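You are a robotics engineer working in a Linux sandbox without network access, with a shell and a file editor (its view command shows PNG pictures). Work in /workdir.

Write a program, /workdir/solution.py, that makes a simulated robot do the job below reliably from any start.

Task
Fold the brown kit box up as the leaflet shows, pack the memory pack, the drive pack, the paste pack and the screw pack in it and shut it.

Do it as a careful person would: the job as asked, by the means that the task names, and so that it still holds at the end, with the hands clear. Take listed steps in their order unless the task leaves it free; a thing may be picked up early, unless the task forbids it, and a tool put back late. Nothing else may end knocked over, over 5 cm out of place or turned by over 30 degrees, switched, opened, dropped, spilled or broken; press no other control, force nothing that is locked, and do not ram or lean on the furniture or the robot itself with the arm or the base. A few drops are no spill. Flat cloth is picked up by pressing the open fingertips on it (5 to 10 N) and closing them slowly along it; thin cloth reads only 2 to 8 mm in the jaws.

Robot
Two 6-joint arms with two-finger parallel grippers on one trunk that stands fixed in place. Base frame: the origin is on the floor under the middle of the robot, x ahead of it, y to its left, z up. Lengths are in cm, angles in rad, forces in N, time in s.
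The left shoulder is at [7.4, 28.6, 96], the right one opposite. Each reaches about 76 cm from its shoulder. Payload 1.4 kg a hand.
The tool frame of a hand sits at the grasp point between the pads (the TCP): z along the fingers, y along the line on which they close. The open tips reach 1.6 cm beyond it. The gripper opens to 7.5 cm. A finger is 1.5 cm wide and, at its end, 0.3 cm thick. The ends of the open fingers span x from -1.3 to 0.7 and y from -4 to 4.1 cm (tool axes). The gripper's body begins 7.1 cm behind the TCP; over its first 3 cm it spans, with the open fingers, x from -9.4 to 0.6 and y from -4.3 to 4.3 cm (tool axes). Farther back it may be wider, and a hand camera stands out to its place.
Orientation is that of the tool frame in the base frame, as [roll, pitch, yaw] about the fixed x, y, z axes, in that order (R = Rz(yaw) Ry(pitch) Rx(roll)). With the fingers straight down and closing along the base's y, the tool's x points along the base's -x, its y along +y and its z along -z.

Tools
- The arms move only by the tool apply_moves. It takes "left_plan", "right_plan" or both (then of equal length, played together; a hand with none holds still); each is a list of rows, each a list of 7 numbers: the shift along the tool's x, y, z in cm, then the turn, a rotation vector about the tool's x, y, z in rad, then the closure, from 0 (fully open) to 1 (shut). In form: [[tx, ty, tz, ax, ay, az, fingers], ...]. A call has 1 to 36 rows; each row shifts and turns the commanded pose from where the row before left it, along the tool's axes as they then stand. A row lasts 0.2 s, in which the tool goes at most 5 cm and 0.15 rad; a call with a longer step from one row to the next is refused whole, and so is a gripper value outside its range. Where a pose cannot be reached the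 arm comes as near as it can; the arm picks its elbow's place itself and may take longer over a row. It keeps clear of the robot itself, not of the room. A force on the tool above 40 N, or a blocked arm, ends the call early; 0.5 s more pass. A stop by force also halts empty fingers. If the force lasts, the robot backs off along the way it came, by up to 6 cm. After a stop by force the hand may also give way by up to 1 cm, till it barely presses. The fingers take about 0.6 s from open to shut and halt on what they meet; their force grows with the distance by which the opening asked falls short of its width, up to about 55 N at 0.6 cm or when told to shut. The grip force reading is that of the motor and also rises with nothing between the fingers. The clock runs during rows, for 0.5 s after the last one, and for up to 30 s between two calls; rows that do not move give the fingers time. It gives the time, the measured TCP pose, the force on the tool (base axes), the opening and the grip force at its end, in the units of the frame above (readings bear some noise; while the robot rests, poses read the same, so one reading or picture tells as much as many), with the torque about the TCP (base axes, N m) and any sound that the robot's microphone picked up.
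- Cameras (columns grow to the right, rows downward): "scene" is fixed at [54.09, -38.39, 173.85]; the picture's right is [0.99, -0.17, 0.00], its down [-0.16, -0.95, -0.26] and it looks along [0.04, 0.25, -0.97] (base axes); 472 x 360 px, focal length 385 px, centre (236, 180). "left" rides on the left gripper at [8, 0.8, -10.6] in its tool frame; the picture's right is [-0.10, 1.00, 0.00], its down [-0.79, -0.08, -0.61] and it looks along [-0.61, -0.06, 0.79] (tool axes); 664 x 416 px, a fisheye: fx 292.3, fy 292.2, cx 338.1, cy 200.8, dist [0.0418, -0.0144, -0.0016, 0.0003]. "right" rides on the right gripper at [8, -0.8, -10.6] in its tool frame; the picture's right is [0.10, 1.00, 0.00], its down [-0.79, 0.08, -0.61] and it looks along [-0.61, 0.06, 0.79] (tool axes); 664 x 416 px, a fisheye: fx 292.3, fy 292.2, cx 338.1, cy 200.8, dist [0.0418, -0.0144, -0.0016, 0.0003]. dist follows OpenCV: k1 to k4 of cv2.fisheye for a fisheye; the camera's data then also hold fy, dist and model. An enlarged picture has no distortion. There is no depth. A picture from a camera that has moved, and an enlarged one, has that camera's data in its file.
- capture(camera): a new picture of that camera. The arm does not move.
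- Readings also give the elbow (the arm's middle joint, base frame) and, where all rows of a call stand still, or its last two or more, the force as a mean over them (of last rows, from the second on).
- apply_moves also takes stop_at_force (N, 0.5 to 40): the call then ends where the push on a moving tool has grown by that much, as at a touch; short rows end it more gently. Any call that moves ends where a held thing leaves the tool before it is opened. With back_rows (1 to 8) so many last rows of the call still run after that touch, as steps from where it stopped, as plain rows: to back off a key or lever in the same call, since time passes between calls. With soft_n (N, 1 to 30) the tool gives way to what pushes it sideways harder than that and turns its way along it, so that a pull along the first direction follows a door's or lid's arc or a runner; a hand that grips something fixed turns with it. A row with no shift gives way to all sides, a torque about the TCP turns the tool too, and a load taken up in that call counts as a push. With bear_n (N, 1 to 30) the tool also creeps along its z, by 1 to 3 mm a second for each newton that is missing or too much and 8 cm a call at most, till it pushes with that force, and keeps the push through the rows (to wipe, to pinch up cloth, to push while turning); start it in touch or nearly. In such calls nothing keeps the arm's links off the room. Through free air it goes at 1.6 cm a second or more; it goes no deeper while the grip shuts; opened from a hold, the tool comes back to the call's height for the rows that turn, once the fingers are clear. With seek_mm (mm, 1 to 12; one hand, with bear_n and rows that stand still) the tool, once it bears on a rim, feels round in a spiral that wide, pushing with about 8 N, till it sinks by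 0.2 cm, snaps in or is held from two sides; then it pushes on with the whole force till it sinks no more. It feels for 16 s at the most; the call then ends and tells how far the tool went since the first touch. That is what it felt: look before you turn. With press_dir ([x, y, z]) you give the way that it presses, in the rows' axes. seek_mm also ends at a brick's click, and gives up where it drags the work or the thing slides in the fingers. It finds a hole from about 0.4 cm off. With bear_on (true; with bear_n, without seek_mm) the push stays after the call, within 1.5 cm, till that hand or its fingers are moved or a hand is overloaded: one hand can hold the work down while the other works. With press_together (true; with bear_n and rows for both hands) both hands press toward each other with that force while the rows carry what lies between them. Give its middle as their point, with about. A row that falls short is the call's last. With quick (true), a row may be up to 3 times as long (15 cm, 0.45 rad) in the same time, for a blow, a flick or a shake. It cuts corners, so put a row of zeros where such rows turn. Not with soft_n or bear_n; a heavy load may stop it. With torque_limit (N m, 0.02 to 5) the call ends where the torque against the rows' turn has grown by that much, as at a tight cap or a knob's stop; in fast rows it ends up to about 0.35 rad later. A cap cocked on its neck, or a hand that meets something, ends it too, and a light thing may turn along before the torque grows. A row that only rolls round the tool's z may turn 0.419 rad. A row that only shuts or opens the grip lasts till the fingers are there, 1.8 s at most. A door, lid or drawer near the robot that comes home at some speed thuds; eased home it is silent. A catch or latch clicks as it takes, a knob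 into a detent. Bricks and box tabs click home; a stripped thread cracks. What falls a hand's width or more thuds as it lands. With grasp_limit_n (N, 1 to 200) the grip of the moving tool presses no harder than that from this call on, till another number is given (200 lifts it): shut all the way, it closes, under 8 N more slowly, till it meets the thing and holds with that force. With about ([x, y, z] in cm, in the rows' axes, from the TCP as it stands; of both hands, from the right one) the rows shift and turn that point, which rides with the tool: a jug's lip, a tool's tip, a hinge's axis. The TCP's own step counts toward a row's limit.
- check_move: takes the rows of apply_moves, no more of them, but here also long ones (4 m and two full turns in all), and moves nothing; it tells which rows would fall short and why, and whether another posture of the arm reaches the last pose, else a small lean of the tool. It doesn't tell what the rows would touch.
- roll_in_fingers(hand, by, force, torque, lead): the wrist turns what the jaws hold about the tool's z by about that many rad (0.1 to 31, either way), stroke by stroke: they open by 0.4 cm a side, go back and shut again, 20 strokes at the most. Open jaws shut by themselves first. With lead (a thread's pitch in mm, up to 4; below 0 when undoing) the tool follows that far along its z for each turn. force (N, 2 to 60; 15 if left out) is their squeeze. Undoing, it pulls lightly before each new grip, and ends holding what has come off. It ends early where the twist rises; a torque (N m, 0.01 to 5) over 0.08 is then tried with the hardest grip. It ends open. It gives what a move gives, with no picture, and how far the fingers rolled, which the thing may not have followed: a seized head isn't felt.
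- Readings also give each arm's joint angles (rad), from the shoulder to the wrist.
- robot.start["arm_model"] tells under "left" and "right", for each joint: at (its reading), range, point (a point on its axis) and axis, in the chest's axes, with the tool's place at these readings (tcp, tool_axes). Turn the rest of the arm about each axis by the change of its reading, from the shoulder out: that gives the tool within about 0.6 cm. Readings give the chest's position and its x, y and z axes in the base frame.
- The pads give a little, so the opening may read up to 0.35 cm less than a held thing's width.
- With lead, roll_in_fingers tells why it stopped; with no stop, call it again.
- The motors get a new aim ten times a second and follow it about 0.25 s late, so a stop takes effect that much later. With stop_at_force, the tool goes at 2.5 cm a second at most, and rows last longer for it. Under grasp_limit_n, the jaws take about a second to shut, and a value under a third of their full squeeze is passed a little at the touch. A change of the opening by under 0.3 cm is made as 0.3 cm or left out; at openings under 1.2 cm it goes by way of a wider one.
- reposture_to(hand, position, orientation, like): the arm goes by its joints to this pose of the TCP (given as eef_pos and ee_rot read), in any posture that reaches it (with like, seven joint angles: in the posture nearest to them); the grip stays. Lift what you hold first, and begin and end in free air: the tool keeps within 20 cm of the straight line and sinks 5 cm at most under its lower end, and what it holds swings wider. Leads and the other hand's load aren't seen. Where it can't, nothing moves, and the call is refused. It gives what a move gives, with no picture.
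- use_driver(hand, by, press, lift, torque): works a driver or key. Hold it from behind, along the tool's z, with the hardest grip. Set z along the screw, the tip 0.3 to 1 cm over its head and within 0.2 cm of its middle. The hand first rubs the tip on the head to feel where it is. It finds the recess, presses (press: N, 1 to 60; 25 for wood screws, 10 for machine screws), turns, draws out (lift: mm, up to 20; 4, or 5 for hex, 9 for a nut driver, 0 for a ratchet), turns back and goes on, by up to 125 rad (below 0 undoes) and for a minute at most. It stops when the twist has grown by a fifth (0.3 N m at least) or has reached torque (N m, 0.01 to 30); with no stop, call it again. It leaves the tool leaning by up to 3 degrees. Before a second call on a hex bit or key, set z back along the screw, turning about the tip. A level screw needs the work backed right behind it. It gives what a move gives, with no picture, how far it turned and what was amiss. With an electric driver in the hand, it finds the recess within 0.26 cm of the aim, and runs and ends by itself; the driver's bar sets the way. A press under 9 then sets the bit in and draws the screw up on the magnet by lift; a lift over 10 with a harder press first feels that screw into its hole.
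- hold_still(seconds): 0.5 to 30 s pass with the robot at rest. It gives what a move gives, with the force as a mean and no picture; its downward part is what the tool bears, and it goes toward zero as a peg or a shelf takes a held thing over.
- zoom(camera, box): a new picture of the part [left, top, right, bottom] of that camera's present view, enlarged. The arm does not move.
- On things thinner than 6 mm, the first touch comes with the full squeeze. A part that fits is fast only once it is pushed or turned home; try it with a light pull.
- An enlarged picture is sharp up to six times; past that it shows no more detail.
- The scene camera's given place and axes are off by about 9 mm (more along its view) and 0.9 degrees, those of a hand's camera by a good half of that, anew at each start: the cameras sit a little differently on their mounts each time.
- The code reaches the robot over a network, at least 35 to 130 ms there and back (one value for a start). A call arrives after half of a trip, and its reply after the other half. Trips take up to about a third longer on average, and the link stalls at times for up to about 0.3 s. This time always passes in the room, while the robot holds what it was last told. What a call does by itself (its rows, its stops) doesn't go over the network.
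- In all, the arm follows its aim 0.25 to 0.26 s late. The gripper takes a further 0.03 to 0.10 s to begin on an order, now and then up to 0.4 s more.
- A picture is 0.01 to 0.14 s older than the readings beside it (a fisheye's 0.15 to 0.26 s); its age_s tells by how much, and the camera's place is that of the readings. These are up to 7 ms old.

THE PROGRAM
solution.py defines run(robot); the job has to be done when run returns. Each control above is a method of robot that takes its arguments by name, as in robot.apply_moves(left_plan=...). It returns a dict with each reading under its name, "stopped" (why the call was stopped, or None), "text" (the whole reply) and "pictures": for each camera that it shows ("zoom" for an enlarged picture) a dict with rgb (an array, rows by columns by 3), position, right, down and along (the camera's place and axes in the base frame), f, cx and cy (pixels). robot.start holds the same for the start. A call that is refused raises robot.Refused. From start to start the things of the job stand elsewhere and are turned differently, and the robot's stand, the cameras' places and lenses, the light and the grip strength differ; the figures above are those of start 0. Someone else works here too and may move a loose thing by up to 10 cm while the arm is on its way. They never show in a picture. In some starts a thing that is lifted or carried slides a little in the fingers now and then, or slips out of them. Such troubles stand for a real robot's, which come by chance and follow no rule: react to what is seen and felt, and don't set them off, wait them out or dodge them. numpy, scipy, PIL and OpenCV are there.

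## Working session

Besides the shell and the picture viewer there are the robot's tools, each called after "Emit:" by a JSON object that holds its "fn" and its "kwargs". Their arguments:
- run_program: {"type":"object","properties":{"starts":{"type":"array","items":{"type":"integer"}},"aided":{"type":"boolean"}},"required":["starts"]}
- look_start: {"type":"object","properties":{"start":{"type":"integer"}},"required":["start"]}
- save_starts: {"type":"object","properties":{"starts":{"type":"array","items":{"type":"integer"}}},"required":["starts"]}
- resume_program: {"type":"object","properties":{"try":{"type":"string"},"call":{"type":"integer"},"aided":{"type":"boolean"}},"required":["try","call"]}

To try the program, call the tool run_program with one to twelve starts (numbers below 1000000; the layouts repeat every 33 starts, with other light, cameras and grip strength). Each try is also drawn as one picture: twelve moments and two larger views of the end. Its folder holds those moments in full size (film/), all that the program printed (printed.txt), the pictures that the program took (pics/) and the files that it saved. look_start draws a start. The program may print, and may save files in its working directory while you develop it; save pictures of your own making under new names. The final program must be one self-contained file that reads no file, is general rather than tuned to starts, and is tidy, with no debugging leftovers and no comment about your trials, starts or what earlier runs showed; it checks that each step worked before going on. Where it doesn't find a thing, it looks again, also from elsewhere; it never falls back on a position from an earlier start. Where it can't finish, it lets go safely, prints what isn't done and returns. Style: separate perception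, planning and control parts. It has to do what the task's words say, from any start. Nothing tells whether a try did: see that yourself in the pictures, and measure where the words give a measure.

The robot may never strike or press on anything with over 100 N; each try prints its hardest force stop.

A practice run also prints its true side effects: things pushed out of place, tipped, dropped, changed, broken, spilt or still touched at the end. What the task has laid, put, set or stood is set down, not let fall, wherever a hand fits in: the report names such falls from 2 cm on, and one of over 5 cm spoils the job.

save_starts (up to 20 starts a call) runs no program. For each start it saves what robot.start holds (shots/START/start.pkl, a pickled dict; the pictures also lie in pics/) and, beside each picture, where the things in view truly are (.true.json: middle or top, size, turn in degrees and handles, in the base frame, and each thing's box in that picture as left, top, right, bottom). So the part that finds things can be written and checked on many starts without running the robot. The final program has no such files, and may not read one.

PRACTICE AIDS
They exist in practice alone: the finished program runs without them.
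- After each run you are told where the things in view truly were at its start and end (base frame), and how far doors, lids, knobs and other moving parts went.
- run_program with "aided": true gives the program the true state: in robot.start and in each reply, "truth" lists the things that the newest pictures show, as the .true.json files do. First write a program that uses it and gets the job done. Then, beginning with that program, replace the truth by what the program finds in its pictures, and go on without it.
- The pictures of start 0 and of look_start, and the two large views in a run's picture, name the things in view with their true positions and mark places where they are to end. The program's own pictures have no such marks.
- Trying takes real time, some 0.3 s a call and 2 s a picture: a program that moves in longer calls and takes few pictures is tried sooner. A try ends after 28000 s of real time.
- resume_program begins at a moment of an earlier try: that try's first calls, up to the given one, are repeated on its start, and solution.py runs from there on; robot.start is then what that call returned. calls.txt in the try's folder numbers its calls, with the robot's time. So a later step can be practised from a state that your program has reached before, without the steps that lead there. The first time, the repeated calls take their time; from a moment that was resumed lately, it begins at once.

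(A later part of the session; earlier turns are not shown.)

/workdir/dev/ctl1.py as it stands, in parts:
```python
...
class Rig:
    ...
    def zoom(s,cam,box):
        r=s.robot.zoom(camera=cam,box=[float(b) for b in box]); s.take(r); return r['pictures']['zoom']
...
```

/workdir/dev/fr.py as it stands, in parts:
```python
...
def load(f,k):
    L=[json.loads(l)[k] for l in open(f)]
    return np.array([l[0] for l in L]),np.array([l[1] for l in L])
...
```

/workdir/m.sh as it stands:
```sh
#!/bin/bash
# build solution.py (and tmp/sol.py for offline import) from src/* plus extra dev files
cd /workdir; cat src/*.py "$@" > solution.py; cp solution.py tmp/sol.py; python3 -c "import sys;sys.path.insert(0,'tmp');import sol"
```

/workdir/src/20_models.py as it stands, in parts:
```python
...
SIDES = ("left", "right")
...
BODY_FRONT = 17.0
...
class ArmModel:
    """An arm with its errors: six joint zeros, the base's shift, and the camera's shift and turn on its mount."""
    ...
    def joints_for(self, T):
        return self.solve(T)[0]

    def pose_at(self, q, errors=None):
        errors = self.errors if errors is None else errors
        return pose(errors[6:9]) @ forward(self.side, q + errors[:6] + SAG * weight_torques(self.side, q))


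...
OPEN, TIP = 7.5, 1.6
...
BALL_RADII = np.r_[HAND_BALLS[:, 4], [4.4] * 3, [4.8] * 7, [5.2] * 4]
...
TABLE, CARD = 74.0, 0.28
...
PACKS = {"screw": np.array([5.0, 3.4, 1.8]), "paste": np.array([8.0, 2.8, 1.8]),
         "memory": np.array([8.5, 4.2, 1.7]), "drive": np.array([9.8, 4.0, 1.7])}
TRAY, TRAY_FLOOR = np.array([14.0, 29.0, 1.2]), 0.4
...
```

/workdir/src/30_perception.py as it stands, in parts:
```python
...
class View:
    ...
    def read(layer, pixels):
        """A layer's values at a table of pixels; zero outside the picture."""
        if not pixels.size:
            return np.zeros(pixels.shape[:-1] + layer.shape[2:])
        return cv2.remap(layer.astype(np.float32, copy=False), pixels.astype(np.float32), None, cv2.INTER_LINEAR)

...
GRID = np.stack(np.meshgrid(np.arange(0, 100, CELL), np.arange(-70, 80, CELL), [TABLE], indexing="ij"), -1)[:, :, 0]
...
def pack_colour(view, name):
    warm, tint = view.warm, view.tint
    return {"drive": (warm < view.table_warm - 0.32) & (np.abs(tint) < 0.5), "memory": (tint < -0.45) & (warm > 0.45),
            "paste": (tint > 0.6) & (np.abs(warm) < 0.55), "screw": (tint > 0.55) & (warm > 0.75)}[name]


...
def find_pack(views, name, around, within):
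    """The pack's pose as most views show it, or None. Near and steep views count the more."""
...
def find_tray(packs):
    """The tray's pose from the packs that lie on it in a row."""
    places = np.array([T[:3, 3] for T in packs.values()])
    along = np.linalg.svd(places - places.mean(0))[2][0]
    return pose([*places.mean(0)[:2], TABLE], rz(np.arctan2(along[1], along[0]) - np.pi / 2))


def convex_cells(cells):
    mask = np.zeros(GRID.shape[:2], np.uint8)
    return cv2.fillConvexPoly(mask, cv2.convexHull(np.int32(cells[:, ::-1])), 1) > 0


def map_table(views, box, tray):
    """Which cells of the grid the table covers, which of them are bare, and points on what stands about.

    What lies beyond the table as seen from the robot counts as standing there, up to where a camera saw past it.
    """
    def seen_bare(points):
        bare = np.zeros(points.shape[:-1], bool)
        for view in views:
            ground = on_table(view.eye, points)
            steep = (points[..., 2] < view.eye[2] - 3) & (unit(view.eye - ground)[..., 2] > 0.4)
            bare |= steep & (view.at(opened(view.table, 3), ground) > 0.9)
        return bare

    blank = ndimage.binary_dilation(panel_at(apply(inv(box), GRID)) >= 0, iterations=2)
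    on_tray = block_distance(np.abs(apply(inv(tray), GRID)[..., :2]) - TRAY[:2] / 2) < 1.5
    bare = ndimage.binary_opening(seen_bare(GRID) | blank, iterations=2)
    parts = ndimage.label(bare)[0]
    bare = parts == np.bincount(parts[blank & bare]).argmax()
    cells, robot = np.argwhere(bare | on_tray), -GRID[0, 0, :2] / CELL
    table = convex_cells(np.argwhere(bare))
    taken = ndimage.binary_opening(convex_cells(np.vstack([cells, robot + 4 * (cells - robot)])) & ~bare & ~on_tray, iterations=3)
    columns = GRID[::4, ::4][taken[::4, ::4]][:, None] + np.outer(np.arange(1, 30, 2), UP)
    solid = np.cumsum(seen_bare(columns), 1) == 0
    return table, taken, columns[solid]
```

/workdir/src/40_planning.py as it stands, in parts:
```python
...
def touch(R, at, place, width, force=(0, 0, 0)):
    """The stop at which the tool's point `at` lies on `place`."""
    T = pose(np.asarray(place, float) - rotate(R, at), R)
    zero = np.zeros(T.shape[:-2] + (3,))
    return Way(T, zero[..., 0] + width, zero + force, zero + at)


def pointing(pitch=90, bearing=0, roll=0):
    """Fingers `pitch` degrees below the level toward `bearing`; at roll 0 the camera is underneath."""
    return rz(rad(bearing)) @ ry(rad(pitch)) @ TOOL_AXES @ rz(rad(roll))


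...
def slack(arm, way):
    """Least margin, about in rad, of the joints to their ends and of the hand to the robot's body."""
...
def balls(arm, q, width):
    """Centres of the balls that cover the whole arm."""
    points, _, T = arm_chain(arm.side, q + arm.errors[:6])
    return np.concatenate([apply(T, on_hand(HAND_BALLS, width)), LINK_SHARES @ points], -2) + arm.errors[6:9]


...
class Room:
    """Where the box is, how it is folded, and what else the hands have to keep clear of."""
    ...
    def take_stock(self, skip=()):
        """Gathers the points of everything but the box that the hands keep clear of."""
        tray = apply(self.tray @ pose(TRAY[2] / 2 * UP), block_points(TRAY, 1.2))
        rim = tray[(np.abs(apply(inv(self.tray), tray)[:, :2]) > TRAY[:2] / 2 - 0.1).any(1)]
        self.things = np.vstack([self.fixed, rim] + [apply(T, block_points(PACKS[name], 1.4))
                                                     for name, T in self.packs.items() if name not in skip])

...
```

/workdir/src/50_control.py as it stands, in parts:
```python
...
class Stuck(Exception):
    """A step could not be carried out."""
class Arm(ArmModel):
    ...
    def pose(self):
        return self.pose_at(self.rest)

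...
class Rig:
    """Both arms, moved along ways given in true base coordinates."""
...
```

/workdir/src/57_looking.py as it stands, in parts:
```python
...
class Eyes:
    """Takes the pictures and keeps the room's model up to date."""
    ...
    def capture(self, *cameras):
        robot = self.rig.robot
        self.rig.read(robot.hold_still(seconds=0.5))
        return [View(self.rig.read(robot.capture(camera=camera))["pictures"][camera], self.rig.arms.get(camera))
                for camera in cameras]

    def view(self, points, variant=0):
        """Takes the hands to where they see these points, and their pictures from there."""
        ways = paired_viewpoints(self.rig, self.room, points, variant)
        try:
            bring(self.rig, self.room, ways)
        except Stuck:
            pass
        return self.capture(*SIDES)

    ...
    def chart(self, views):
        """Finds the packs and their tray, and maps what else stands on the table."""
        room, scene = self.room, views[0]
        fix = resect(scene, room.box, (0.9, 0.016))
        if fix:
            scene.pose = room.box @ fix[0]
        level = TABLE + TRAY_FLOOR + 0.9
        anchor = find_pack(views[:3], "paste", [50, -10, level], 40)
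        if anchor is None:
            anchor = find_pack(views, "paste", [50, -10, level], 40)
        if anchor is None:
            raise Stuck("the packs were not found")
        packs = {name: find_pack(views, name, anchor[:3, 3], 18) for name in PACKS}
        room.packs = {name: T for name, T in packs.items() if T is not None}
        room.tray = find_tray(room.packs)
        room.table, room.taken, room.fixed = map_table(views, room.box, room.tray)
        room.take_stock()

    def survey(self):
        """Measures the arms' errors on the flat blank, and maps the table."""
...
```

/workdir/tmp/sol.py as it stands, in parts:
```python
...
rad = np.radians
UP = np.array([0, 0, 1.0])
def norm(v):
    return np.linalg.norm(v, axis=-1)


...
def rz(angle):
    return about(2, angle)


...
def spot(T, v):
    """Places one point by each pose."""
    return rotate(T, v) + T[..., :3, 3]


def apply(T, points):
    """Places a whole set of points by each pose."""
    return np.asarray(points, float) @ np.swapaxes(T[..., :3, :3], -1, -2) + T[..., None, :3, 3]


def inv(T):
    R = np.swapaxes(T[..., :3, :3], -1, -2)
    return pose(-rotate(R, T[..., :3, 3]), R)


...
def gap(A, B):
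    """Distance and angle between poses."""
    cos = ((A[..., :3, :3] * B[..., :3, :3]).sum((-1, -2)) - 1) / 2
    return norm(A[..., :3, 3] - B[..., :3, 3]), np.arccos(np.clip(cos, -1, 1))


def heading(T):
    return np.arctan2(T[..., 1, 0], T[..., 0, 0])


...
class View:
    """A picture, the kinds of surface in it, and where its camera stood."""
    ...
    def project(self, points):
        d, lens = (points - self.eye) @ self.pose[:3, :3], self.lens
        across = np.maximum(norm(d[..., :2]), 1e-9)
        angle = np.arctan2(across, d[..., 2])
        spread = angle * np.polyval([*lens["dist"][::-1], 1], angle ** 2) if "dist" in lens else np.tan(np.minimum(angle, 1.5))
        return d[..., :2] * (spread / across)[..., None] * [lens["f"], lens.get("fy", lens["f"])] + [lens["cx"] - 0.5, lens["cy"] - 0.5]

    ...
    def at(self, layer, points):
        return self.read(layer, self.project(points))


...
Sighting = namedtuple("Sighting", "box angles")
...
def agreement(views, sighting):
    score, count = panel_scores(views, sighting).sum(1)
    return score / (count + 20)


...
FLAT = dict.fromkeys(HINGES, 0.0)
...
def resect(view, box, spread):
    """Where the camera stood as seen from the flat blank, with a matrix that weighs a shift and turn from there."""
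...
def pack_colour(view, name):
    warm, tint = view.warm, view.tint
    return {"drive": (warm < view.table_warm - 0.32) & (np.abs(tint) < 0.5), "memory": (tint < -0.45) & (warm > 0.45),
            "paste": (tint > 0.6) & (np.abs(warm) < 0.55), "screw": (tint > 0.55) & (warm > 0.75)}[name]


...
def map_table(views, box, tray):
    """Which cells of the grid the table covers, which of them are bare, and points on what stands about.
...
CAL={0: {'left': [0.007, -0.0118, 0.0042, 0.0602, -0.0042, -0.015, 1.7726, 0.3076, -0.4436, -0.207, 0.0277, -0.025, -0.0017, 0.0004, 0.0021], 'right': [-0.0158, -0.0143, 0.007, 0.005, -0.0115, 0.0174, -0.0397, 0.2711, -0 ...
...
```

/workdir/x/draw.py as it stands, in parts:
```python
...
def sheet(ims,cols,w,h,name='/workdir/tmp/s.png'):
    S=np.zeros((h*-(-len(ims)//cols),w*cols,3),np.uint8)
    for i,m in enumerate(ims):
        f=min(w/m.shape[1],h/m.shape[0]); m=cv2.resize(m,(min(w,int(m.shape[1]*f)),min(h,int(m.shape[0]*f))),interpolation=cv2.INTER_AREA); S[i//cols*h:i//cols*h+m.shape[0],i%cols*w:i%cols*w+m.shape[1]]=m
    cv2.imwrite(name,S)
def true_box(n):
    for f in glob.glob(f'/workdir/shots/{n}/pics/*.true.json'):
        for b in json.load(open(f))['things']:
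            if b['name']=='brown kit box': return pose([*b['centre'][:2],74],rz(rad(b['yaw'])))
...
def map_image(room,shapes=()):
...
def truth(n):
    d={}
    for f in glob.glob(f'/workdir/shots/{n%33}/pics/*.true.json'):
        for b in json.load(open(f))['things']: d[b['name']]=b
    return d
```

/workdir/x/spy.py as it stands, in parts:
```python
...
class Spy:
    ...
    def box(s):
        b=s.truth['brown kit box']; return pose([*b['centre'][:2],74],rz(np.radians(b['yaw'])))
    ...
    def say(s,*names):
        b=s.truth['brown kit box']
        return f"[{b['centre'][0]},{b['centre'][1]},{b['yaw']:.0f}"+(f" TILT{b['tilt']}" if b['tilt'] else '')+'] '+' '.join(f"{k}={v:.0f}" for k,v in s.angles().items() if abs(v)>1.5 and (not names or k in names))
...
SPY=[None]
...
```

```bash
cd /workdir; ./m.sh; cat > x/p3.py <<'EOF'
from draw import *
ims=[]
for n in range(0,33,2):
    st=pickle.load(open(f'/workdir/shots/{n}/start.pkl','rb'))
    v=View(st['pictures']['scene']); T=truth(n)
    f=resect(v,true_box(n),(1.5,.05))
    if f: v.pose=true_box(n)@f[0]
    d=T['drive pack']; P=pose([*d['centre'][:2],76.1],rz(rad(d['yaw'])))
    pts=apply(P,np.c_[np.mgrid[-4.4:4.5:.4,-1.5:1.6:.4].reshape(2,-1).T,np.zeros(23*8)])[None]
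    w=v.at(v.warm,pts)[0]; t=v.at(v.tint,pts)[0]
    print(n,'table %.2f'%v.table_warm,'warm',np.percentile(w,[10,30,50,70,90]),'tint',np.percentile(t,[10,50,90]), d['yaw'],d.get('size'))
    c=v.project(P[:3,3]).astype(int); sl=np.s_[max(0,c[1]-30):c[1]+30,max(0,c[0]-40):c[0]+40]
    ims.append(cv2.resize(st['pictures']['scene']['rgb'][sl][...,::-1],None,fx=3,fy=3,interpolation=cv2.INTER_NEAREST))
    ims.append(cv2.resize(np.uint8(np.dstack([pack_colour(v,'drive')[sl]*255]*3)),None,fx=3,fy=3,interpolation=cv2.INTER_NEAREST))
sheet(ims[:24],6,240,180)
EOF
cd x; OPENBLAS_NUM_THREADS=1 timeout 300 python3 p3.py
```

```text
0 table -0.57 warm [-1.34 -1.25 -1.03 -0.63  0.34] tint [0.02 0.07 0.34] 29.0 [9.8, 4.0, 1.7]
2 table -0.61 warm [-0.69 -0.21  0.05  0.07  0.09] tint [-0.1   0.01  0.05] -164.0 [9.8, 4.0, 1.7]
4 table -0.42 warm [-1.15 -1.03 -0.86 -0.52  0.34] tint [-0.09 -0.06  0.27] -39.0 [9.8, 4.0, 1.7]
6 table -0.52 warm [-1.06 -0.88 -0.54  0.    0.3 ] tint [-0.16 -0.04  0.12] -19.0 [9.8, 4.0, 1.7]
8 table -0.65 warm [-1.34 -1.21 -0.96 -0.71  0.22] tint [-0.03  0.06  0.24] 156.0 [9.8, 4.0, 1.7]
10 table -0.53 warm [-1.31 -1.2  -0.89 -0.52  0.28] tint [-0.13  0.01  0.19] -60.0 [9.8, 4.0, 1.7]
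12 table -0.55 warm [-1.28 -1.17 -0.96 -0.62  0.34] tint [-0.03  0.06  0.28] -179.0 [9.8, 4.0, 1.7]
14 table -0.51 warm [-1.42 -1.25 -0.92 -0.54  0.38] tint [-0.14  0.05  0.17] -50.0 [9.8, 4.0, 1.7]
16 table -0.61 warm [-1.46 -1.23 -0.99 -0.55  0.29] tint [-0.16 -0.04  0.12] -17.0 [9.8, 4.0, 1.7]
18 table -0.57 warm [-1.28 -1.12 -0.85 -0.44  0.34] tint [-0.13 -0.    0.19] -42.0 [9.8, 4.0, 1.7]
20 table -0.67 warm [-1.31 -1.16 -1.01 -0.63  0.27] tint [-0.12 -0.04  0.17] -43.0 [9.8, 4.0, 1.7]
22 table -0.41 warm [-1.1  -0.96 -0.78 -0.46  0.36] tint [-0.1  -0.02  0.2 ] 133.0 [9.8, 4.0, 1.7]
24 table -0.71 warm [-1.44 -1.31 -1.1  -0.56  0.26] tint [-0.14 -0.06  0.16] -47.0 [9.8, 4.0, 1.7]
26 table -0.52 warm [-1.33 -1.18 -0.98 -0.66  0.3 ] tint [0.01 0.09 0.34] -44.0 [9.8, 4.0, 1.7]
28 table -0.55 warm [-1.28 -1.13 -0.96 -0.59  0.37] tint [-0.14 -0.03  0.2 ] -11.0 [9.8, 4.0, 1.7]
30 table -0.60 warm [-1.31 -1.18 -0.97 -0.72  0.41] tint [-0.13 -0.02  0.24] 43.0 [9.8, 4.0, 1.7]
32 table -0.58 warm [-1.3  -1.18 -1.   -0.64  0.37] tint [-0.13 -0.04  0.19] 143.0 [9.8, 4.0, 1.7]
```

View /workdir/tmp/s.png

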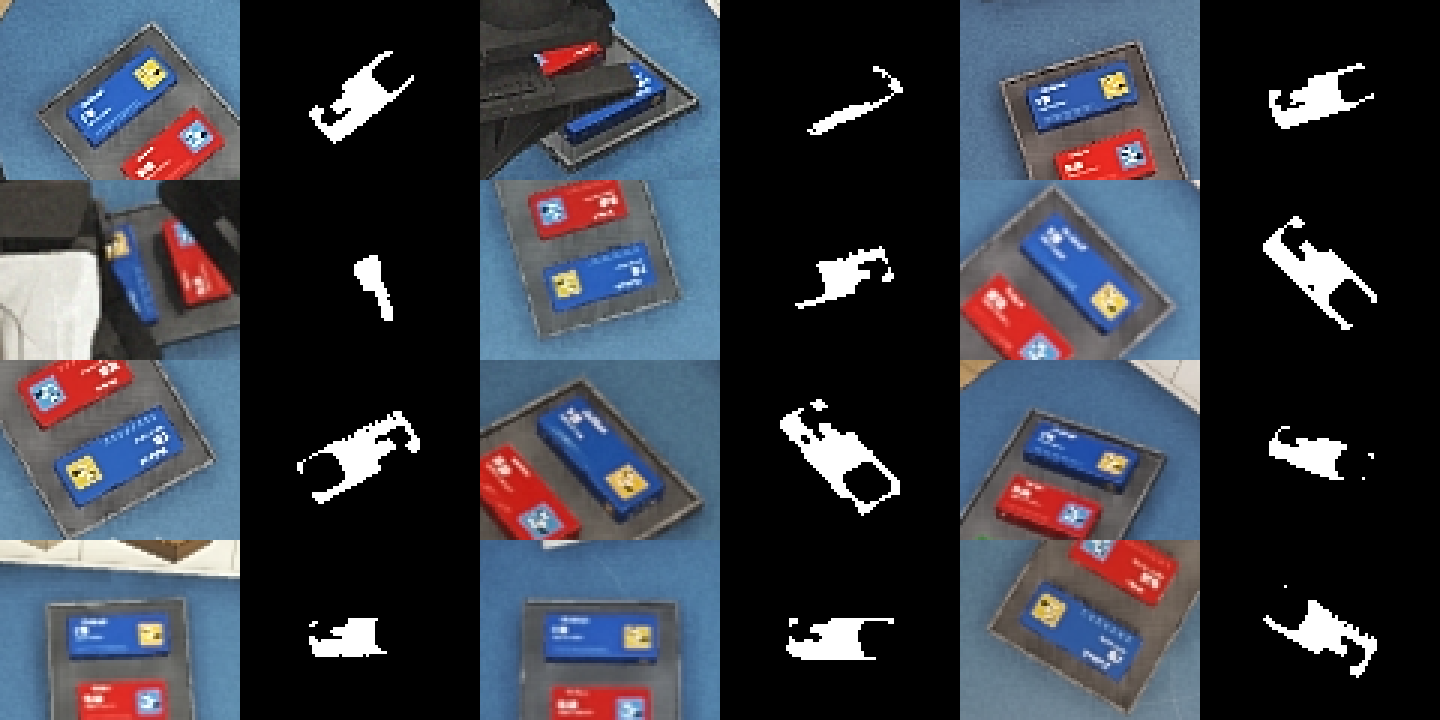

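```bash
cd /workdir; python3 - <<'EOF'
import re
p='src/30_perception.py'; s=open(p).read()
s=s.replace('''    return {"drive": (warm < view.table_warm - 0.32) & (np.abs(tint) < 0.5), "memory": (tint < -0.45) & (warm > 0.45),
            "paste": (tint > 0.6) & (np.abs(warm) < 0.55), "screw": (tint > 0.55) & (warm > 0.75)}[name]''',
'''    if name == "drive":
        label = (warm > 0.6) & (tint > 0.3)
        return (warm < view.table_warm - 0.27) & (np.abs(tint) < 0.5) | label
    return {"memory": (tint < -0.45) & (warm > 0.45), "paste": (tint > 0.6) & (np.abs(warm) < 0.55),
            "screw": (tint > 0.55) & (warm > 0.75)}[name]''')
s=s.replace('''    """The tray's pose from the packs that lie on it in a row."""
    places = np.array([T[:3, 3] for T in packs.values()])
    along = np.linalg.svd(places - places.mean(0))[2][0]
    return pose([*places.mean(0)[:2], TABLE], rz(np.arctan2(along[1], along[0]) - np.pi / 2))''',
'''    """The tray's pose from the packs that lie on it in a row."""
    ranks = [list(PACKS).index(name) - 1.5 for name in packs]
    along, middle = np.polyfit(ranks, [T[:2, 3] for T in packs.values()], 1)
    return pose([*middle, TABLE], rz(np.arctan2(along[1], along[0]) - np.pi / 2))''')
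s=s.replace('''    taken = ndimage.binary_opening(convex_cells(np.vstack([cells, robot + 4 * (cells - robot)])) & ~bare & ~on_tray, iterations=3)
    columns = GRID[::4, ::4][taken[::4, ::4]][:, None] + np.outer(np.arange(1, 30, 2), UP)
    solid = np.cumsum(seen_bare(columns), 1) == 0
    return table, taken, columns[solid]''',
'''    beyond = convex_cells(np.vstack([cells, robot + 4 * (cells - robot)])) & (GRID[..., 0] > BODY_FRONT)
    taken = ndimage.binary_opening(beyond & ~bare & ~on_tray, iterations=3)
    points = GRID[::4, ::4, None] + np.outer(np.arange(1, 30, 2), UP)
    solid = taken[::4, ::4, None] & (np.cumsum(seen_bare(points.reshape(-1, 15, 3)), 1) == 0).reshape(points.shape[:-1])
    return table, taken, points[solid & ~ndimage.binary_erosion(solid, border_value=1)]''')
open(p,'w').write(s)
p='src/57_looking.py'; s=open(p).read()
s=s.replace('''    def view(self, points, variant=0):''','''    def close_up(self, centre, half):
        """An enlarged picture of the scene camera around a point."""
        (column, row), (height, width) = self.scene.project(centre), self.scene.warm.shape
        rows = min(half * self.scene.lens["f"] / norm(centre - self.scene.eye), height / 2)
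        size = np.array([rows * width / height, rows])
        middle = np.clip([column, row], size, [width, height] - size)
        view = View(self.rig.robot.zoom(camera="scene", box=[*(middle - size).tolist(), *(middle + size).tolist()])["pictures"]["zoom"])
        view.pose = self.scene.pose @ inv(View(self.scene.lens).pose) @ view.pose
        return view

    def view(self, points, variant=0):''')
s=s.replace('''        room, scene = self.room, views[0]
        fix = resect(scene, room.box, (0.9, 0.016))
        if fix:
            scene.pose = room.box @ fix[0]
        level = TABLE + TRAY_FLOOR + 0.9
        anchor = find_pack(views[:3], "paste", [50, -10, level], 40)
        if anchor is None:
            anchor = find_pack(views, "paste", [50, -10, level], 40)
        if anchor is None:
            raise Stuck("the packs were not found")
        packs = {name: find_pack(views, name, anchor[:3, 3], 18) for name in PACKS}
        room.packs = {name: T for name, T in packs.items() if T is not None}
        room.tray = find_tray(room.packs)
''','''        room, self.scene = self.room, views[0]
        fix = resect(self.scene, room.box, (0.9, 0.016))
        if fix:
            self.scene.pose = room.box @ fix[0]
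        rough = [find_pack(views[:3], name, [50, -10, TABLE + TRAY_FLOOR + 0.9], 45) for name in ("paste", "memory")]
        rough = [T[:3, 3] for T in rough if T is not None]
        if not rough:
            raise Stuck("the packs were not found")
        close = [self.close_up(np.mean(rough, 0), 19)] + views[1:]
        packs = {name: find_pack(close, name, np.mean(rough, 0), 19) for name in PACKS}
        room.packs = {name: T for name, T in packs.items() if T is not None}
        room.tray = find_tray(room.packs)
''')
open(p,'w').write(s)
EOF
cat > x/t1.py <<'EOF'
def run(robot):
    spy=Spy(robot); SPY[0]=spy; rig=Rig(spy); room=Room(); spy.rig=rig; eyes=Eyes(rig,room)
    t=time.time(); views=eyes.survey()
    print('survey',spy.n,'calls',spy.t,'s; real',round(time.time()-t),'views',len(views),'fixes',[f[0].arm.side[0] for f in eyes.fixes])
    print('box',np.r_[room.box[:2,3],np.degrees(heading(room.box))],spy.say())
    for k in SIDES: print(k,(rig[k].errors*np.r_[[100]*6,[1]*6,[100]*3]).round(1).tolist())
    T=spy.truth
    print(' '.join('%s %.1f/%.0f'%(k[0],norm(p[:2,3]-T[k+' pack']['centre'][:2]),(np.degrees(heading(p))-T[k+' pack']['yaw']+90)%180-90) for k,p in room.packs.items() if k+' pack' in T),len(room.fixed))
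    pickle.dump(dict(room=room.__dict__,errors={k:rig[k].errors for k in SIDES},truth=spy.truth,views=[(v.lens,v.arm and v.arm.side,v.arm and v.q,v.arm and v.mount,v.pose) for v in views]),open('survey.pkl','wb'))
EOF
./m.sh x/spy.py x/t1.py; python3 - <<'EOF'
import pickle
s=pickle.load(open('/workdir/shots/0/start.pkl','rb')); print({k:v for k,v in s['pictures']['left'].items() if k!='rgb'})
EOF
ls runs/060_start9/pics; cat runs/060_start9/pics/*zoom*.json | head -30
```

```text
{'position': array([ 18.91,   6.02, 106.02]), 'right': array([ 0.0998,  0.9948, -0.0153]), 'down': array([ 0.7865, -0.0694,  0.6136]), 'along': array([ 0.6094, -0.0734, -0.7895]), 'f': 292.3, 'cx': 338.1, 'cy': 200.8, 'fy': 292.2, 'dist': array([ 0.0418, -0.0144, -0.0016,  0.0003]), 'model': 'fisheye', 'age_s': 0.181}
472_scene.json
472_scene.png
506_scene.json
506_scene.png
509_scene.json
509_scene.png
510_scene.json
510_scene.png
511_zoom.json
511_zoom.png
513_scene.json
513_scene.png
{"position": [60.54, -40.58, 178.33], "right": [0.9939, -0.11, 0.0], "down": [-0.1034, -0.9349, -0.3394], "along": [0.0373, 0.3373, -0.9406], "f": 1527.0, "cx": 584.7, "cy": 281.5, "age_s": 0.065}
```

```bash
cd /workdir; sed -i 's/view.pose = self.scene.pose @ inv(View(self.scene.lens).pose) @ view.pose/view.pose = self.scene.pose/' src/57_looking.py; ./m.sh x/spy.py x/t1.py
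```

```text
(no output)
```

Emit:
{"fn": "run_program", "kwargs": {"starts": [9,20], "aided": true}}

```text
start 9: the program crashed; ended at 6 s after 4 calls; force stops 0; side effects: none; picture: runs/061_start9/film.png
truly, at the start (base frame, cm): brown kit box middle [45.8, 12.2, 74.1], turned -29.0 degrees; memory pack middle [63.8, -6.5, 75.2], turned -46.0 degrees; brown kit box inside top [45.9, 12.3, 74.3], turned -29.0 degrees; drive pack middle [68.8, -1.6, 75.2], turned -46.0 degrees; paste pack middle [58.7, -11.3, 75.3], turned -46.0 degrees; screw pack middle [53.8, -15.9, 75.3], turned -46.0 degrees; brown kit box left front ear middle [31.5, 10.2, 74.1], turned to -0.0 degrees (shut 90.0, open 0.0); brown kit box left side middle [35.8, 17.8, 74.1], turned to 0.0 degrees (shut 90.0, open 0.0); brown kit box front wall middle [41.7, 4.7, 74.1], turned to -0.0 degrees (shut 90.0, open 0.0); brown kit box wall top middle [40.3, 2.3, 74.1], turned to -0.0 degrees (shut 90.0, open 0.0); brown kit box inner wall middle [39.0, -0.1, 74.1], turned to -0.0 degrees (shut 90.0, open 0.0); brown kit box left back ear middle [39.9, 25.2, 74.1], turned to 0.0 degrees (shut 90.0, open 0.0); brown kit box back wall middle [50.0, 19.7, 74.1], turned to -0.0 degrees (shut 90.0, open 0.0); brown kit box right front ear middle [51.7, -1.1, 74.1], turned to -0.0 degrees (shut 90.0, open 0.0); brown kit box left lid wing middle [45.0, 32.0, 74.1], turned to 0.0 degrees (shut 90.0, open 0.0); brown kit box right side middle [55.9, 6.5, 74.1], turned to 0.0 degrees (shut 90.0, open 0.0)
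truly, at the end (base frame, cm): brown kit box middle [45.8, 12.2, 74.1], turned -29.0 degrees; memory pack middle [63.8, -6.5, 75.2], turned -46.0 degrees; brown kit box inside top [45.9, 12.3, 74.3], turned -29.0 degrees; drive pack middle [68.8, -1.6, 75.2], turned -46.0 degrees; paste pack middle [58.7, -11.3, 75.3], turned -46.0 degrees; screw pack middle [53.8, -15.9, 75.3], turned -46.0 degrees; brown kit box left lid wing middle [45.0, 32.0, 74.1], turned to 0.0 degrees (shut 90.0, open 0.0); brown kit box left back ear middle [39.9, 25.2, 74.1], turned to 0.0 degrees (shut 90.0, open 0.0); brown kit box left side middle [35.8, 17.8, 74.1], turned to 0.0 degrees (shut 90.0, open 0.0); brown kit box lid middle [54.0, 26.7, 74.1], turned to -0.0 degrees (shut 90.0, open 0.0); brown kit box back wall middle [50.0, 19.7, 74.1], turned to -0.0 degrees (shut 90.0, open 0.0); brown kit box left front ear middle [31.5, 10.2, 74.1], turned to -0.0 degrees (shut 90.0, open 0.0); brown kit box lid flap middle [57.7, 33.3, 74.1], turned to 0.0 degrees (shut 90.0, open 0.0); brown kit box front wall middle [41.7, 4.7, 74.1], turned to -0.0 degrees (shut 90.0, open 0.0); brown kit box right lid wing middle [63.2, 21.8, 74.1], turned to 0.0 degrees (shut 90.0, open 0.0); brown kit box wall top middle [40.3, 2.3, 74.1], turned to -0.0 degrees (shut 90.0, open 0.0)
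truly, parts that move: brown kit box left front ear turns from 90 (shut) to 0 (open) degrees: -0 at the start, -0 to -0 on the way, -0 at the end; brown kit box left side turns from 90 (shut) to 0 (open) degrees: 0 at the start, 0 to 0 on the way, 0 at the end; brown kit box front wall turns from 90 (shut) to 0 (open) degrees: -0 at the start, -0 to -0 on the way, -0 at the end; brown kit box wall top turns from 90 (shut) to 0 (open) degrees: -0 at the start, -0 to -0 on the way, -0 at the end; brown kit box inner wall turns from 90 (shut) to 0 (open) degrees: -0 at the start, -0 to -0 on the way, -0 at the end; brown kit box left back ear turns from 90 (shut) to 0 (open) degrees: 0 at the start, 0 to 0 on the way, 0 at the end; brown kit box back wall turns from 90 (shut) to 0 (open) degrees: -0 at the start, -0 to -0 on the way, -0 at the end; brown kit box right front ear turns from 90 (shut) to 0 (open) degrees: -0 at the start, -0 to -0 on the way, -0 at the end
Traceback (most recent call last):
  File "solution.py", line 2092, in run
    t=time.time(); views=eyes.survey()
                         ~~~~~~~~~~~^^
  File "solution.py", line 1987, in survey
    views = self.find_blank()
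  File "solution.py", line 1955, in find_blank
    views = self.capture("scene")
  File "solution.py", line 1926, in capture
    return [View(self.rig.read(robot.capture(camera=camera))["pictures"][camera], self.rig.arms.get(camera))
                 ~~~~~~~~~~~~~^^^^^^^^^^^^^^^^^^^^^^^^^^^^^^
  File "solution.py", line 1693, in read
    arm.read(reply)
    ~~~~~~~~^^^^^^^
  File "solution.py", line 1623, in read
    self.q = np.array(reply[self.side + "_joint angles"])[[0, 1, 3, 4, 5, 6]]
                      ~~~~~^^^^^^^^^^^^^^^^^^^^^^^^^^^^^
KeyError: 'left_joint angles'

start 20: the program crashed; ended at 5 s after 4 calls; force stops 0; side effects: none; picture: runs/061_start20/film.png
truly, at the start (base frame, cm): brown kit box middle [39.0, 14.3, 74.1], turned -50.0 degrees; memory pack middle [58.3, -4.3, 75.2], turned -43.0 degrees; brown kit box inside top [39.2, 14.4, 74.3], turned -50.0 degrees; drive pack middle [63.1, 0.8, 75.2], turned -43.0 degrees; paste pack middle [53.5, -9.4, 75.3], turned -43.0 degrees; screw pack middle [48.9, -14.3, 75.3], turned -43.0 degrees; brown kit box left side middle [31.5, 23.1, 74.1], turned to 0.0 degrees (shut 90.0, open 0.0); brown kit box front wall middle [32.5, 8.8, 74.1], turned to -0.0 degrees (shut 90.0, open 0.0); brown kit box back wall middle [45.6, 19.9, 74.1], turned to -0.0 degrees (shut 90.0, open 0.0); brown kit box left front ear middle [24.9, 17.5, 74.1], turned to -0.0 degrees (shut 90.0, open 0.0); brown kit box left back ear middle [38.0, 28.6, 74.1], turned to 0.0 degrees (shut 90.0, open 0.0); brown kit box wall top middle [30.4, 7.0, 74.1], turned to -0.0 degrees (shut 90.0, open 0.0); brown kit box inner wall middle [28.4, 5.2, 74.1], turned to -0.0 degrees (shut 90.0, open 0.0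); brown kit box right side middle [46.5, 5.5, 74.1], turned to 0.0 degrees (shut 90.0, open 0.0); brown kit box lid middle [51.7, 25.1, 74.1], turned to -0.0 degrees (shut 90.0, open 0.0); brown kit box right front ear middle [39.9, -0.1, 74.1], turned to -0.0 degrees (shut 90.0, open 0.0)
truly, at the end (base frame, cm): brown kit box middle [39.0, 14.3, 74.1], turned -50.0 degrees; memory pack middle [58.3, -4.3, 75.2], turned -43.0 degrees; brown kit box inside top [39.2, 14.4, 74.3], turned -50.0 degrees; drive pack middle [63.1, 0.8, 75.2], turned -43.0 degrees; paste pack middle [53.5, -9.4, 75.3], turned -43.0 degrees; screw pack middle [48.9, -14.3, 75.3], turned -43.0 degrees; brown kit box left back ear middle [38.0, 28.6, 74.1], turned to 0.0 degrees (shut 90.0, open 0.0); brown kit box left side middle [31.5, 23.1, 74.1], turned to 0.0 degrees (shut 90.0, open 0.0); brown kit box left lid wing middle [45.1, 33.3, 74.1], turned to 0.0 degrees (shut 90.0, open 0.0); brown kit box left front ear middle [24.9, 17.5, 74.1], turned to -0.0 degrees (shut 90.0, open 0.0); brown kit box back wall middle [45.6, 19.9, 74.1], turned to -0.0 degrees (shut 90.0, open 0.0); brown kit box lid middle [51.7, 25.1, 74.1], turned to -0.0 degrees (shut 90.0, open 0.0); brown kit box front wall middle [32.5, 8.8, 74.1], turned to -0.0 degrees (shut 90.0, open 0.0); brown kit box lid flap middle [57.5, 30.1, 74.1], turned to 0.0 degrees (shut 90.0, open 0.0); brown kit box wall top middle [30.4, 7.0, 74.1], turned to -0.0 degrees (shut 90.0, open 0.0); brown kit box inner wall middle [28.4, 5.2, 74.1], turned to -0.0 degrees (shut 90.0, open 0.0)
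truly, parts that move: brown kit box left side turns from 90 (shut) to 0 (open) degrees: 0 at the start, 0 to 0 on the way, 0 at the end; brown kit box front wall turns from 90 (shut) to 0 (open) degrees: -0 at the start, -0 to -0 on the way, -0 at the end; brown kit box back wall turns from 90 (shut) to 0 (open) degrees: -0 at the start, -0 to -0 on the way, -0 at the end; brown kit box left front ear turns from 90 (shut) to 0 (open) degrees: -0 at the start, -0 to -0 on the way, -0 at the end; brown kit box left back ear turns from 90 (shut) to 0 (open) degrees: 0 at the start, 0 to 0 on the way, 0 at the end; brown kit box wall top turns from 90 (shut) to 0 (open) degrees: -0 at the start, -0 to -0 on the way, -0 at the end; brown kit box inner wall turns from 90 (shut) to 0 (open) degrees: -0 at the start, -0 to -0 on the way, -0 at the end; brown kit box right side turns from 90 (shut) to 0 (open) degrees: 0 at the start, 0 to 0 on the way, 0 at the end
Traceback (most recent call last):
  File "solution.py", line 2092, in run
    t=time.time(); views=eyes.survey()
                         ~~~~~~~~~~~^^
  File "solution.py", line 1987, in survey
    views = self.find_blank()
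  File "solution.py", line 1955, in find_blank
    views = self.capture("scene")
  File "solution.py", line 1926, in capture
    return [View(self.rig.read(robot.capture(camera=camera))["pictures"][camera], self.rig.arms.get(camera))
                 ~~~~~~~~~~~~~^^^^^^^^^^^^^^^^^^^^^^^^^^^^^^
  File "solution.py", line 1693, in read
    arm.read(reply)
    ~~~~~~~~^^^^^^^
  File "solution.py", line 1623, in read
    self.q = np.array(reply[self.side + "_joint angles"])[[0, 1, 3, 4, 5, 6]]
                      ~~~~~^^^^^^^^^^^^^^^^^^^^^^^^^^^^^
KeyError: 'left_joint angles'
```

```bash
cd /workdir; python3 - <<'EOF'
p='src/57_looking.py'; s=open(p).read()
s=s.replace('''        return [View(self.rig.read(robot.capture(camera=camera))["pictures"][camera], self.rig.arms.get(camera))
                for camera in cameras]''','''        return [View(robot.capture(camera=camera)["pictures"][camera], self.rig.arms.get(camera)) for camera in cameras]''')
open(p,'w').write(s)
EOF
./m.sh x/spy.py x/t1.py
```

```text
(no output)
```

Emit:
{"fn": "run_program", "kwargs": {"starts": [9], "aided": true}}

```text
start 9: the program ran to its end; ended at 97 s after 55 calls; force stops 0; side effects: none; picture: runs/062_start9/film.png
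truly, at the start (base frame, cm): brown kit box middle [45.8, 12.2, 74.1], turned -29.0 degrees; memory pack middle [63.8, -6.5, 75.2], turned -46.0 degrees; brown kit box inside top [45.9, 12.3, 74.3], turned -29.0 degrees; drive pack middle [68.8, -1.6, 75.2], turned -46.0 degrees; paste pack middle [58.7, -11.3, 75.3], turned -46.0 degrees; screw pack middle [53.8, -15.9, 75.3], turned -46.0 degrees; brown kit box left front ear middle [31.5, 10.2, 74.1], turned to -0.0 degrees (shut 90.0, open 0.0); brown kit box left side middle [35.8, 17.8, 74.1], turned to 0.0 degrees (shut 90.0, open 0.0); brown kit box front wall middle [41.7, 4.7, 74.1], turned to -0.0 degrees (shut 90.0, open 0.0); brown kit box wall top middle [40.3, 2.3, 74.1], turned to -0.0 degrees (shut 90.0, open 0.0); brown kit box inner wall middle [39.0, -0.1, 74.1], turned to -0.0 degrees (shut 90.0, open 0.0); brown kit box left back ear middle [39.9, 25.2, 74.1], turned to 0.0 degrees (shut 90.0, open 0.0); brown kit box back wall middle [50.0, 19.7, 74.1], turned to -0.0 degrees (shut 90.0, open 0.0); brown kit box right front ear middle [51.7, -1.1, 74.1], turned to -0.0 degrees (shut 90.0, open 0.0); brown kit box left lid wing middle [45.0, 32.0, 74.1], turned to 0.0 degrees (shut 90.0, open 0.0); brown kit box right side middle [55.9, 6.5, 74.1], turned to 0.0 degrees (shut 90.0, open 0.0)
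truly, at the end (base frame, cm): brown kit box middle [45.8, 12.2, 74.1], turned -29.0 degrees; memory pack middle [63.8, -6.5, 75.2], turned -46.0 degrees; brown kit box inside top [45.9, 12.3, 74.3], turned -29.0 degrees; drive pack middle [68.8, -1.6, 75.2], turned -46.0 degrees; paste pack middle [58.7, -11.3, 75.3], turned -46.0 degrees; screw pack middle [53.8, -15.9, 75.3], turned -46.0 degrees; brown kit box left front ear middle [31.5, 10.2, 74.1], turned to -0.0 degrees (shut 90.0, open 0.0); brown kit box inner wall middle [39.0, -0.1, 74.1], turned to -0.0 degrees (shut 90.0, open 0.0); brown kit box wall top middle [40.3, 2.3, 74.1], turned to -0.0 degrees (shut 90.0, open 0.0); brown kit box front wall middle [41.7, 4.7, 74.1], turned to -0.0 degrees (shut 90.0, open 0.0); brown kit box left side middle [35.8, 17.8, 74.1], turned to 0.0 degrees (shut 90.0, open 0.0); brown kit box left back ear middle [39.9, 25.2, 74.1], turned to 0.0 degrees (shut 90.0, open 0.0); brown kit box right front ear middle [51.7, -1.1, 74.1], turned to -0.0 degrees (shut 90.0, open 0.0); brown kit box left lid wing middle [45.0, 32.0, 74.1], turned to 0.0 degrees (shut 90.0, open 0.0); brown kit box back wall middle [50.0, 19.7, 74.1], turned to -0.0 degrees (shut 90.0, open 0.0); brown kit box right side middle [55.9, 6.5, 74.1], turned to 0.0 degrees (shut 90.0, open 0.0)
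truly, parts that move: brown kit box left front ear turns from 90 (shut) to 0 (open) degrees: -0 at the start, -0 to -0 on the way, -0 at the end; brown kit box left side turns from 90 (shut) to 0 (open) degrees: 0 at the start, 0 to 0 on the way, 0 at the end; brown kit box front wall turns from 90 (shut) to 0 (open) degrees: -0 at the start, -0 to -0 on the way, -0 at the end; brown kit box wall top turns from 90 (shut) to 0 (open) degrees: -0 at the start, -0 to -0 on the way, -0 at the end; brown kit box inner wall turns from 90 (shut) to 0 (open) degrees: -0 at the start, -0 to -0 on the way, -0 at the end; brown kit box left back ear turns from 90 (shut) to 0 (open) degrees: 0 at the start, 0 to 0 on the way, 0 at the end; brown kit box back wall turns from 90 (shut) to 0 (open) degrees: -0 at the start, -0 to -0 on the way, -0 at the end; brown kit box right front ear turns from 90 (shut) to 0 (open) degrees: -0 at the start, -0 to -0 on the way, -0 at the end
survey 55 calls 95.4 s; real 85 views 19 fixes ['r', 'l', 'l', 'l', 'l', 'l', 'l', 'l', 'l', 'l', 'r', 'r', 'r', 'r', 'r', 'r', 'r', 'r']
box [ 45.16  12.26 -29.34] [45.8,12.2,-29] 
left [0.6, -1.5, 0.4, -1.1, 1.9, -1.4, -0.5, -0.0, 0.0, 0.1, 0.2, 0.1, -1.5, -0.1, -0.1]
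right [0.3, -1.4, 0.4, 3.0, 2.7, 6.2, 0.3, 0.0, -0.3, -0.1, -0.1, -0.8, -0.0, -0.7, -0.2]
s 0.5/-2 p 0.5/-1 m 0.5/-1 d 0.8/0 1538
```

```bash
cd /workdir; cat > x/p4.py <<'EOF'
from draw import *
def load(run):
    d=pickle.load(open(f'/workdir/runs/{run}/survey.pkl','rb')); room=Room(); room.__dict__.update(d['room']); return d,room
if __name__=='__main__':
  ims=[]
  for run in sys.argv[1:]:
    d,room=load(run); n=int(run.split('start')[1])
    b=d['truth']['brown kit box']; B=pose([*b['centre'][:2],74],rz(rad(b['yaw'])))
    if n in CAL:
      for k in SIDES:
        A=ArmModel(k); A.errors=d['errors'][k]; C=ArmModel(k); C.errors=np.array(CAL[n][k])
        r=np.random.default_rng(0); N=3000
        R=pointing(r.uniform(45,100,N),r.uniform(-180,180,N),r.uniform(-180,180,N))
        w=touch(R,[0,0,TIP],np.c_[r.uniform(25,50,N),r.uniform(-10,25,N),r.uniform(74,80,N)],0)
        ok=slack(A,w)>.07; q=A.joints_for(w.pose[ok])
        e=spot(inv(room.box)@A.pose_at(q),[0,0,TIP])-spot(inv(B)@C.pose_at(q),[0,0,TIP])
        print(k,ok.sum(),'mean',e.mean(0),'sd',e.std(0),'max',np.abs(e).max(0),'rot',np.degrees(gap(inv(room.box)@A.pose_at(q),inv(B)@C.pose_at(q))[1]).mean())
    ims.append(map_image(room))
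  sheet(ims,min(3,len(ims)),500,340)
EOF
cd x; OPENBLAS_NUM_THREADS=1 timeout 300 python3 p4.py 062_start9
```

```text
left 1478 mean [ 0.02 -0.02  0.08] sd [0.04 0.01 0.04] max [0.11 0.07 0.15] rot 0.3005444863688667
right 902 mean [ 0.02  0.02 -0.08] sd [0.01 0.01 0.01] max [0.06 0.06 0.11] rot 0.1615190878131045
```

View /workdir/tmp/s.png

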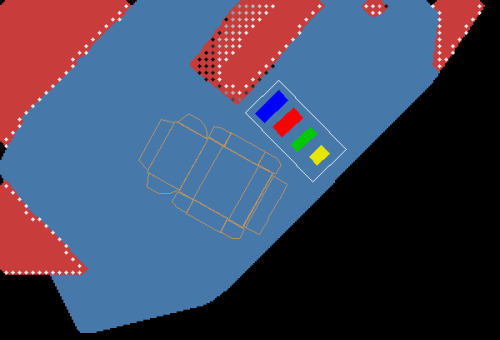

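```bash
cd /workdir; cat x/grid.py x/g1.py; for r in 041 046 051 055 058; do echo == $r; grep -E "cost|->" runs/${r}_start9/printed.txt | cut -c1-170; done
```

```text
import sys,time,pickle; sys.path.insert(0,'/workdir/tmp')
from sol import *
from multiprocessing import Pool
class R: start=pickle.load(open('/workdir/shots/9/start.pkl','rb'))
rig=Rig(R); room=Room()
TRAY=dict(front=90,top=80,inner=98,earL=90,earR=90,sideL=90,sideR=90,heelL=90,heelR=90,lid=15)
def one(a):
    p=STEP.plan(rig,pose([a[0],a[1],74],rz(rad(a[2]))))
    return f'{p.side[0]}{p.cost:3.1f}' if p else '  - '
def grid(label,step,xs,ys,yaws):
    global STEP; STEP=step
    P=[(x,y,a) for a in yaws for x in xs for y in ys]
    with Pool(2) as pool: out=dict(zip(P,pool.map(one,P)))
    print(label,'  y=',ys,' blocks x=',xs)
    for a in yaws: print(f'{a:5}',' | '.join(' '.join(out[x,y,a] for y in ys) for x in xs))
from grid import *
room.angles.update(TRAY,wingL=100,wingR=100,flap=63,back=30)
s=shut_step(room); print(len(s.holds.all.width),len(s.cost),[s.fits(i) for i in range(0,70,7)])
grid('shut',s,(26,33,40),(-5,1,7,13),(20,0,-20,-40,-60,-80,-100))
== 041
lid left cost 1.7 z [ 0.17 -0.08 -0.98] ('hold', array([ 3. , -3.5]), np.float64(-15.0))
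 -> True [38.9,7.6,-34] lid=9
lid2 left cost 0.8 z [ 0.37  0.   -0.93] ('hold', array([6., 0.]), np.float64(-5.0))
 -> True [38.9,7.6,-34] lid=18
sideR right cost 1.9 z [-0.41  0.71 -0.57] ('hold', array([0. , 3.5]), np.float64(-10.0))
 -> True [38.6,7.9,-34] lid=16 sideR=37
sideL left cost 2.7 z [ 0.61 -0.35 -0.71] ('hold', array([0. , 3.5]), np.float64(-10.0))
 -> True [38.8,7.9,-35] lid=15 sideL=40 sideR=36
== 046
sideR:149 right cost 1.3 z [ 0.    0.37 -0.93] ('hold', array([-6. ,  3.5]), np.float64(-8.0))
 -> True [38.6,8.0,-35] sideR=86 earR=-12
sideL:149 left cost 1.4 z [ 0.19 -0.32 -0.93] ('hold', array([-0. , -3.5]), np.float64(-8.0))
 -> True [38.7,8.0,-35] sideL=87 earL=-13
earR right cost 2.8 z [-0.4   0.58 -0.71] ('hold', array([-3. ,  3.5]), np.float64(-8.0))
 -> True [38.7,8.0,-35] sideR=81 earR=86
heelL left cost 2.8 z [ 0.34 -0.16 -0.93] ('hold', array([-0. , -3.5]), np.float64(-8.0))
 -> True [38.8,8.1,-35] sideL=81 heelL=92
drag True {'left': [-10.0, 3.0]} True 0.0s (35, 12, -25) -> [34.8,12.0,-26] lid=16 sideL=80 sideR=81
heelR left cost 3.5 z [-0.   -0.37 -0.93] ('hold', array([-3. , -3.5]), np.float64(-8.0))
 -> True [34.8,12.0,-26] sideR=77 heelR=91
drag True {'left': [-10.0, 3.0]} True 0.0s (44, 9, -33) -> [43.4,9.1,-33] lid=16 sideL=81 sideR=77
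earL left cost 4.9 z [ 0.58 -0.41 -0.71] ('hold', array([ 6. , -3.5]), np.float64(-8.0))
 -> True [44.3,9.4,-39] sideL=85 earL=58
drag True {'left': [-10.0, -0.0]} True 0.0s (40, 7, -28) -> [39.9,7.1,-29] lid=16 sideL=85 sideR=77
sideR right cost 1.3 z [ 0.    0.56 -0.83] ('hold', array([-6. , -3.5]), np.float64(-8.0))
 -> True [39.9,7.1,-29] sideR=87
sideL left cost 1.3 z [ 0.17 -0.   -0.98] ('hold', array([6., 0.]), np.float64(-8.0))
 -> True [39.9,7.1,-29] sideL=87
front right cost 1.3 z [ 0.    0.56 -0.83] ('hold', array([-6., -0.]), np.float64(-8.0))
 -> True [40.1,7.3,-28] front=47 sideL=70 earL=70 sideR=87 earR=86
tuck right cost 1.0 z [-0.    0.26 -0.97] ('hold', array([0. , 3.5]), np.float64(-8.0))
 -> False [40.6,8.3,-29] front=59 top=63 inner=34 sideL=87 sideR=87
== 051
== 055
wingR right cost 2.4 z [-0.41  0.71 -0.57] ('hold', array([-3.5, 19. ]), np.float64(-13.0))
 -> True [30.5,7.0,-53 TILT3] wingR=100
drag True {'left': [9.0, 0.0]} True 0.0s (33, 4, -25) -> [32.7,3.7,-26] lid=16 sideL=90 sideR=89
flap left cost 3.1 z [ 0.41 -0.71 -0.57] ('hold', array([ 0., 16.]), np.float64(-16.0))
 -> True [31.4,-0.8,-23] flap=36
== 058
drag True {'right': [9.0, -0.0]} True 0.0s (32, 5, -20) -> [32.0,5.1,-20] lid=15 sideL=90 sideR=89
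flap left cost 2.0 z [-0.   -0.17 -0.98] ('hold', array([-3.5, 13.5]), np.float64(-11.0))
 -> True [32.0,5.2,-20] lid=15 flap=66 wingL=102 wingR=94
drag True {'left': [9.0, 0.0]} True 0.0s (40, 7, -40) -> [40.1,7.1,-41] lid=15 sideL=90 sideR=89
tilt left cost 1.1 z [ 0.01  0.42 -0.91] None
 -> True [39.8,7.0,-42] back=31 lid=16 flap=66
drag True {'left': [-9.0, 0.0]} True 0.0s (40, 4, -40) -> [39.8,4.0,-41] lid=16 sideL=90 sideR=89
```

```bash
cd /workdir; cat > x/p2.py <<'EOF'
from draw import *
ims=[]; rooms={}
for n in range(33):
    class R: start=pickle.load(open(f'/workdir/shots/{n}/start.pkl','rb'))
    rig=Rig(R); P=R.start['pictures']; room=Room()
    V=[View(P['scene'])]+[View(P[k],rig[k]) for k in SIDES]
    room.box=true_box(n); T=truth(n)
    for v in V:
        f=resect(v,room.box,(1.5,.05))
        if f: v.pose=room.box@f[0]
    V=[v for v in V if not v.arm or agreement([v],Sighting(room.box,FLAT))>.2]
    packs={k:pose([*T[k+' pack']['centre'][:2],75.25],rz(rad(T[k+' pack']['yaw']))) for k in PACKS if k+' pack' in T}
    if 'goods tray' in T: room.tray=pose([*T['goods tray']['centre'][:2],74],rz(rad(T['goods tray']['yaw'])))
    else: room.tray=find_tray(packs)
    if len(packs)>1: 
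        ft=find_tray(packs); room.tray=ft
    else: print(n,'few packs',list(packs))
    room.packs={k:packs.get(k,room.tray@pose([0,6.9*(i-1.5),1.25])) for i,k in enumerate(PACKS)}
    s=V[0]
    for k in SIDES:
        for c,r in zip(balls(rig[k],rig[k].q,OPEN),BALL_RADII):
            m=np.zeros(s.table.shape,np.uint8); cv2.circle(m,tuple(s.project(c).astype(int).tolist()),int((r+2.5)*385/norm(c-s.eye)),1,-1); s.table=s.table|(m>0)
    room.table,room.taken,room.fixed=map_table(V,room.box,room.tray)
    s.table=View(P['scene']).table; room.table=map_table(V,room.box,room.tray)[0]
    room.take_stock(); rooms[n]=room.__dict__
    im=map_image(room)[40:360,60:520].copy(); cv2.putText(im,str(n),(5,25),0,.8,(255,255,255),2); ims.append(im)
pickle.dump(rooms,open('/workdir/tmp/rooms.pkl','wb'))
sheet(ims,6,260,182)
EOF
cd x; OPENBLAS_NUM_THREADS=1 timeout 500 python3 p2.py
```

```text
(no output)
```

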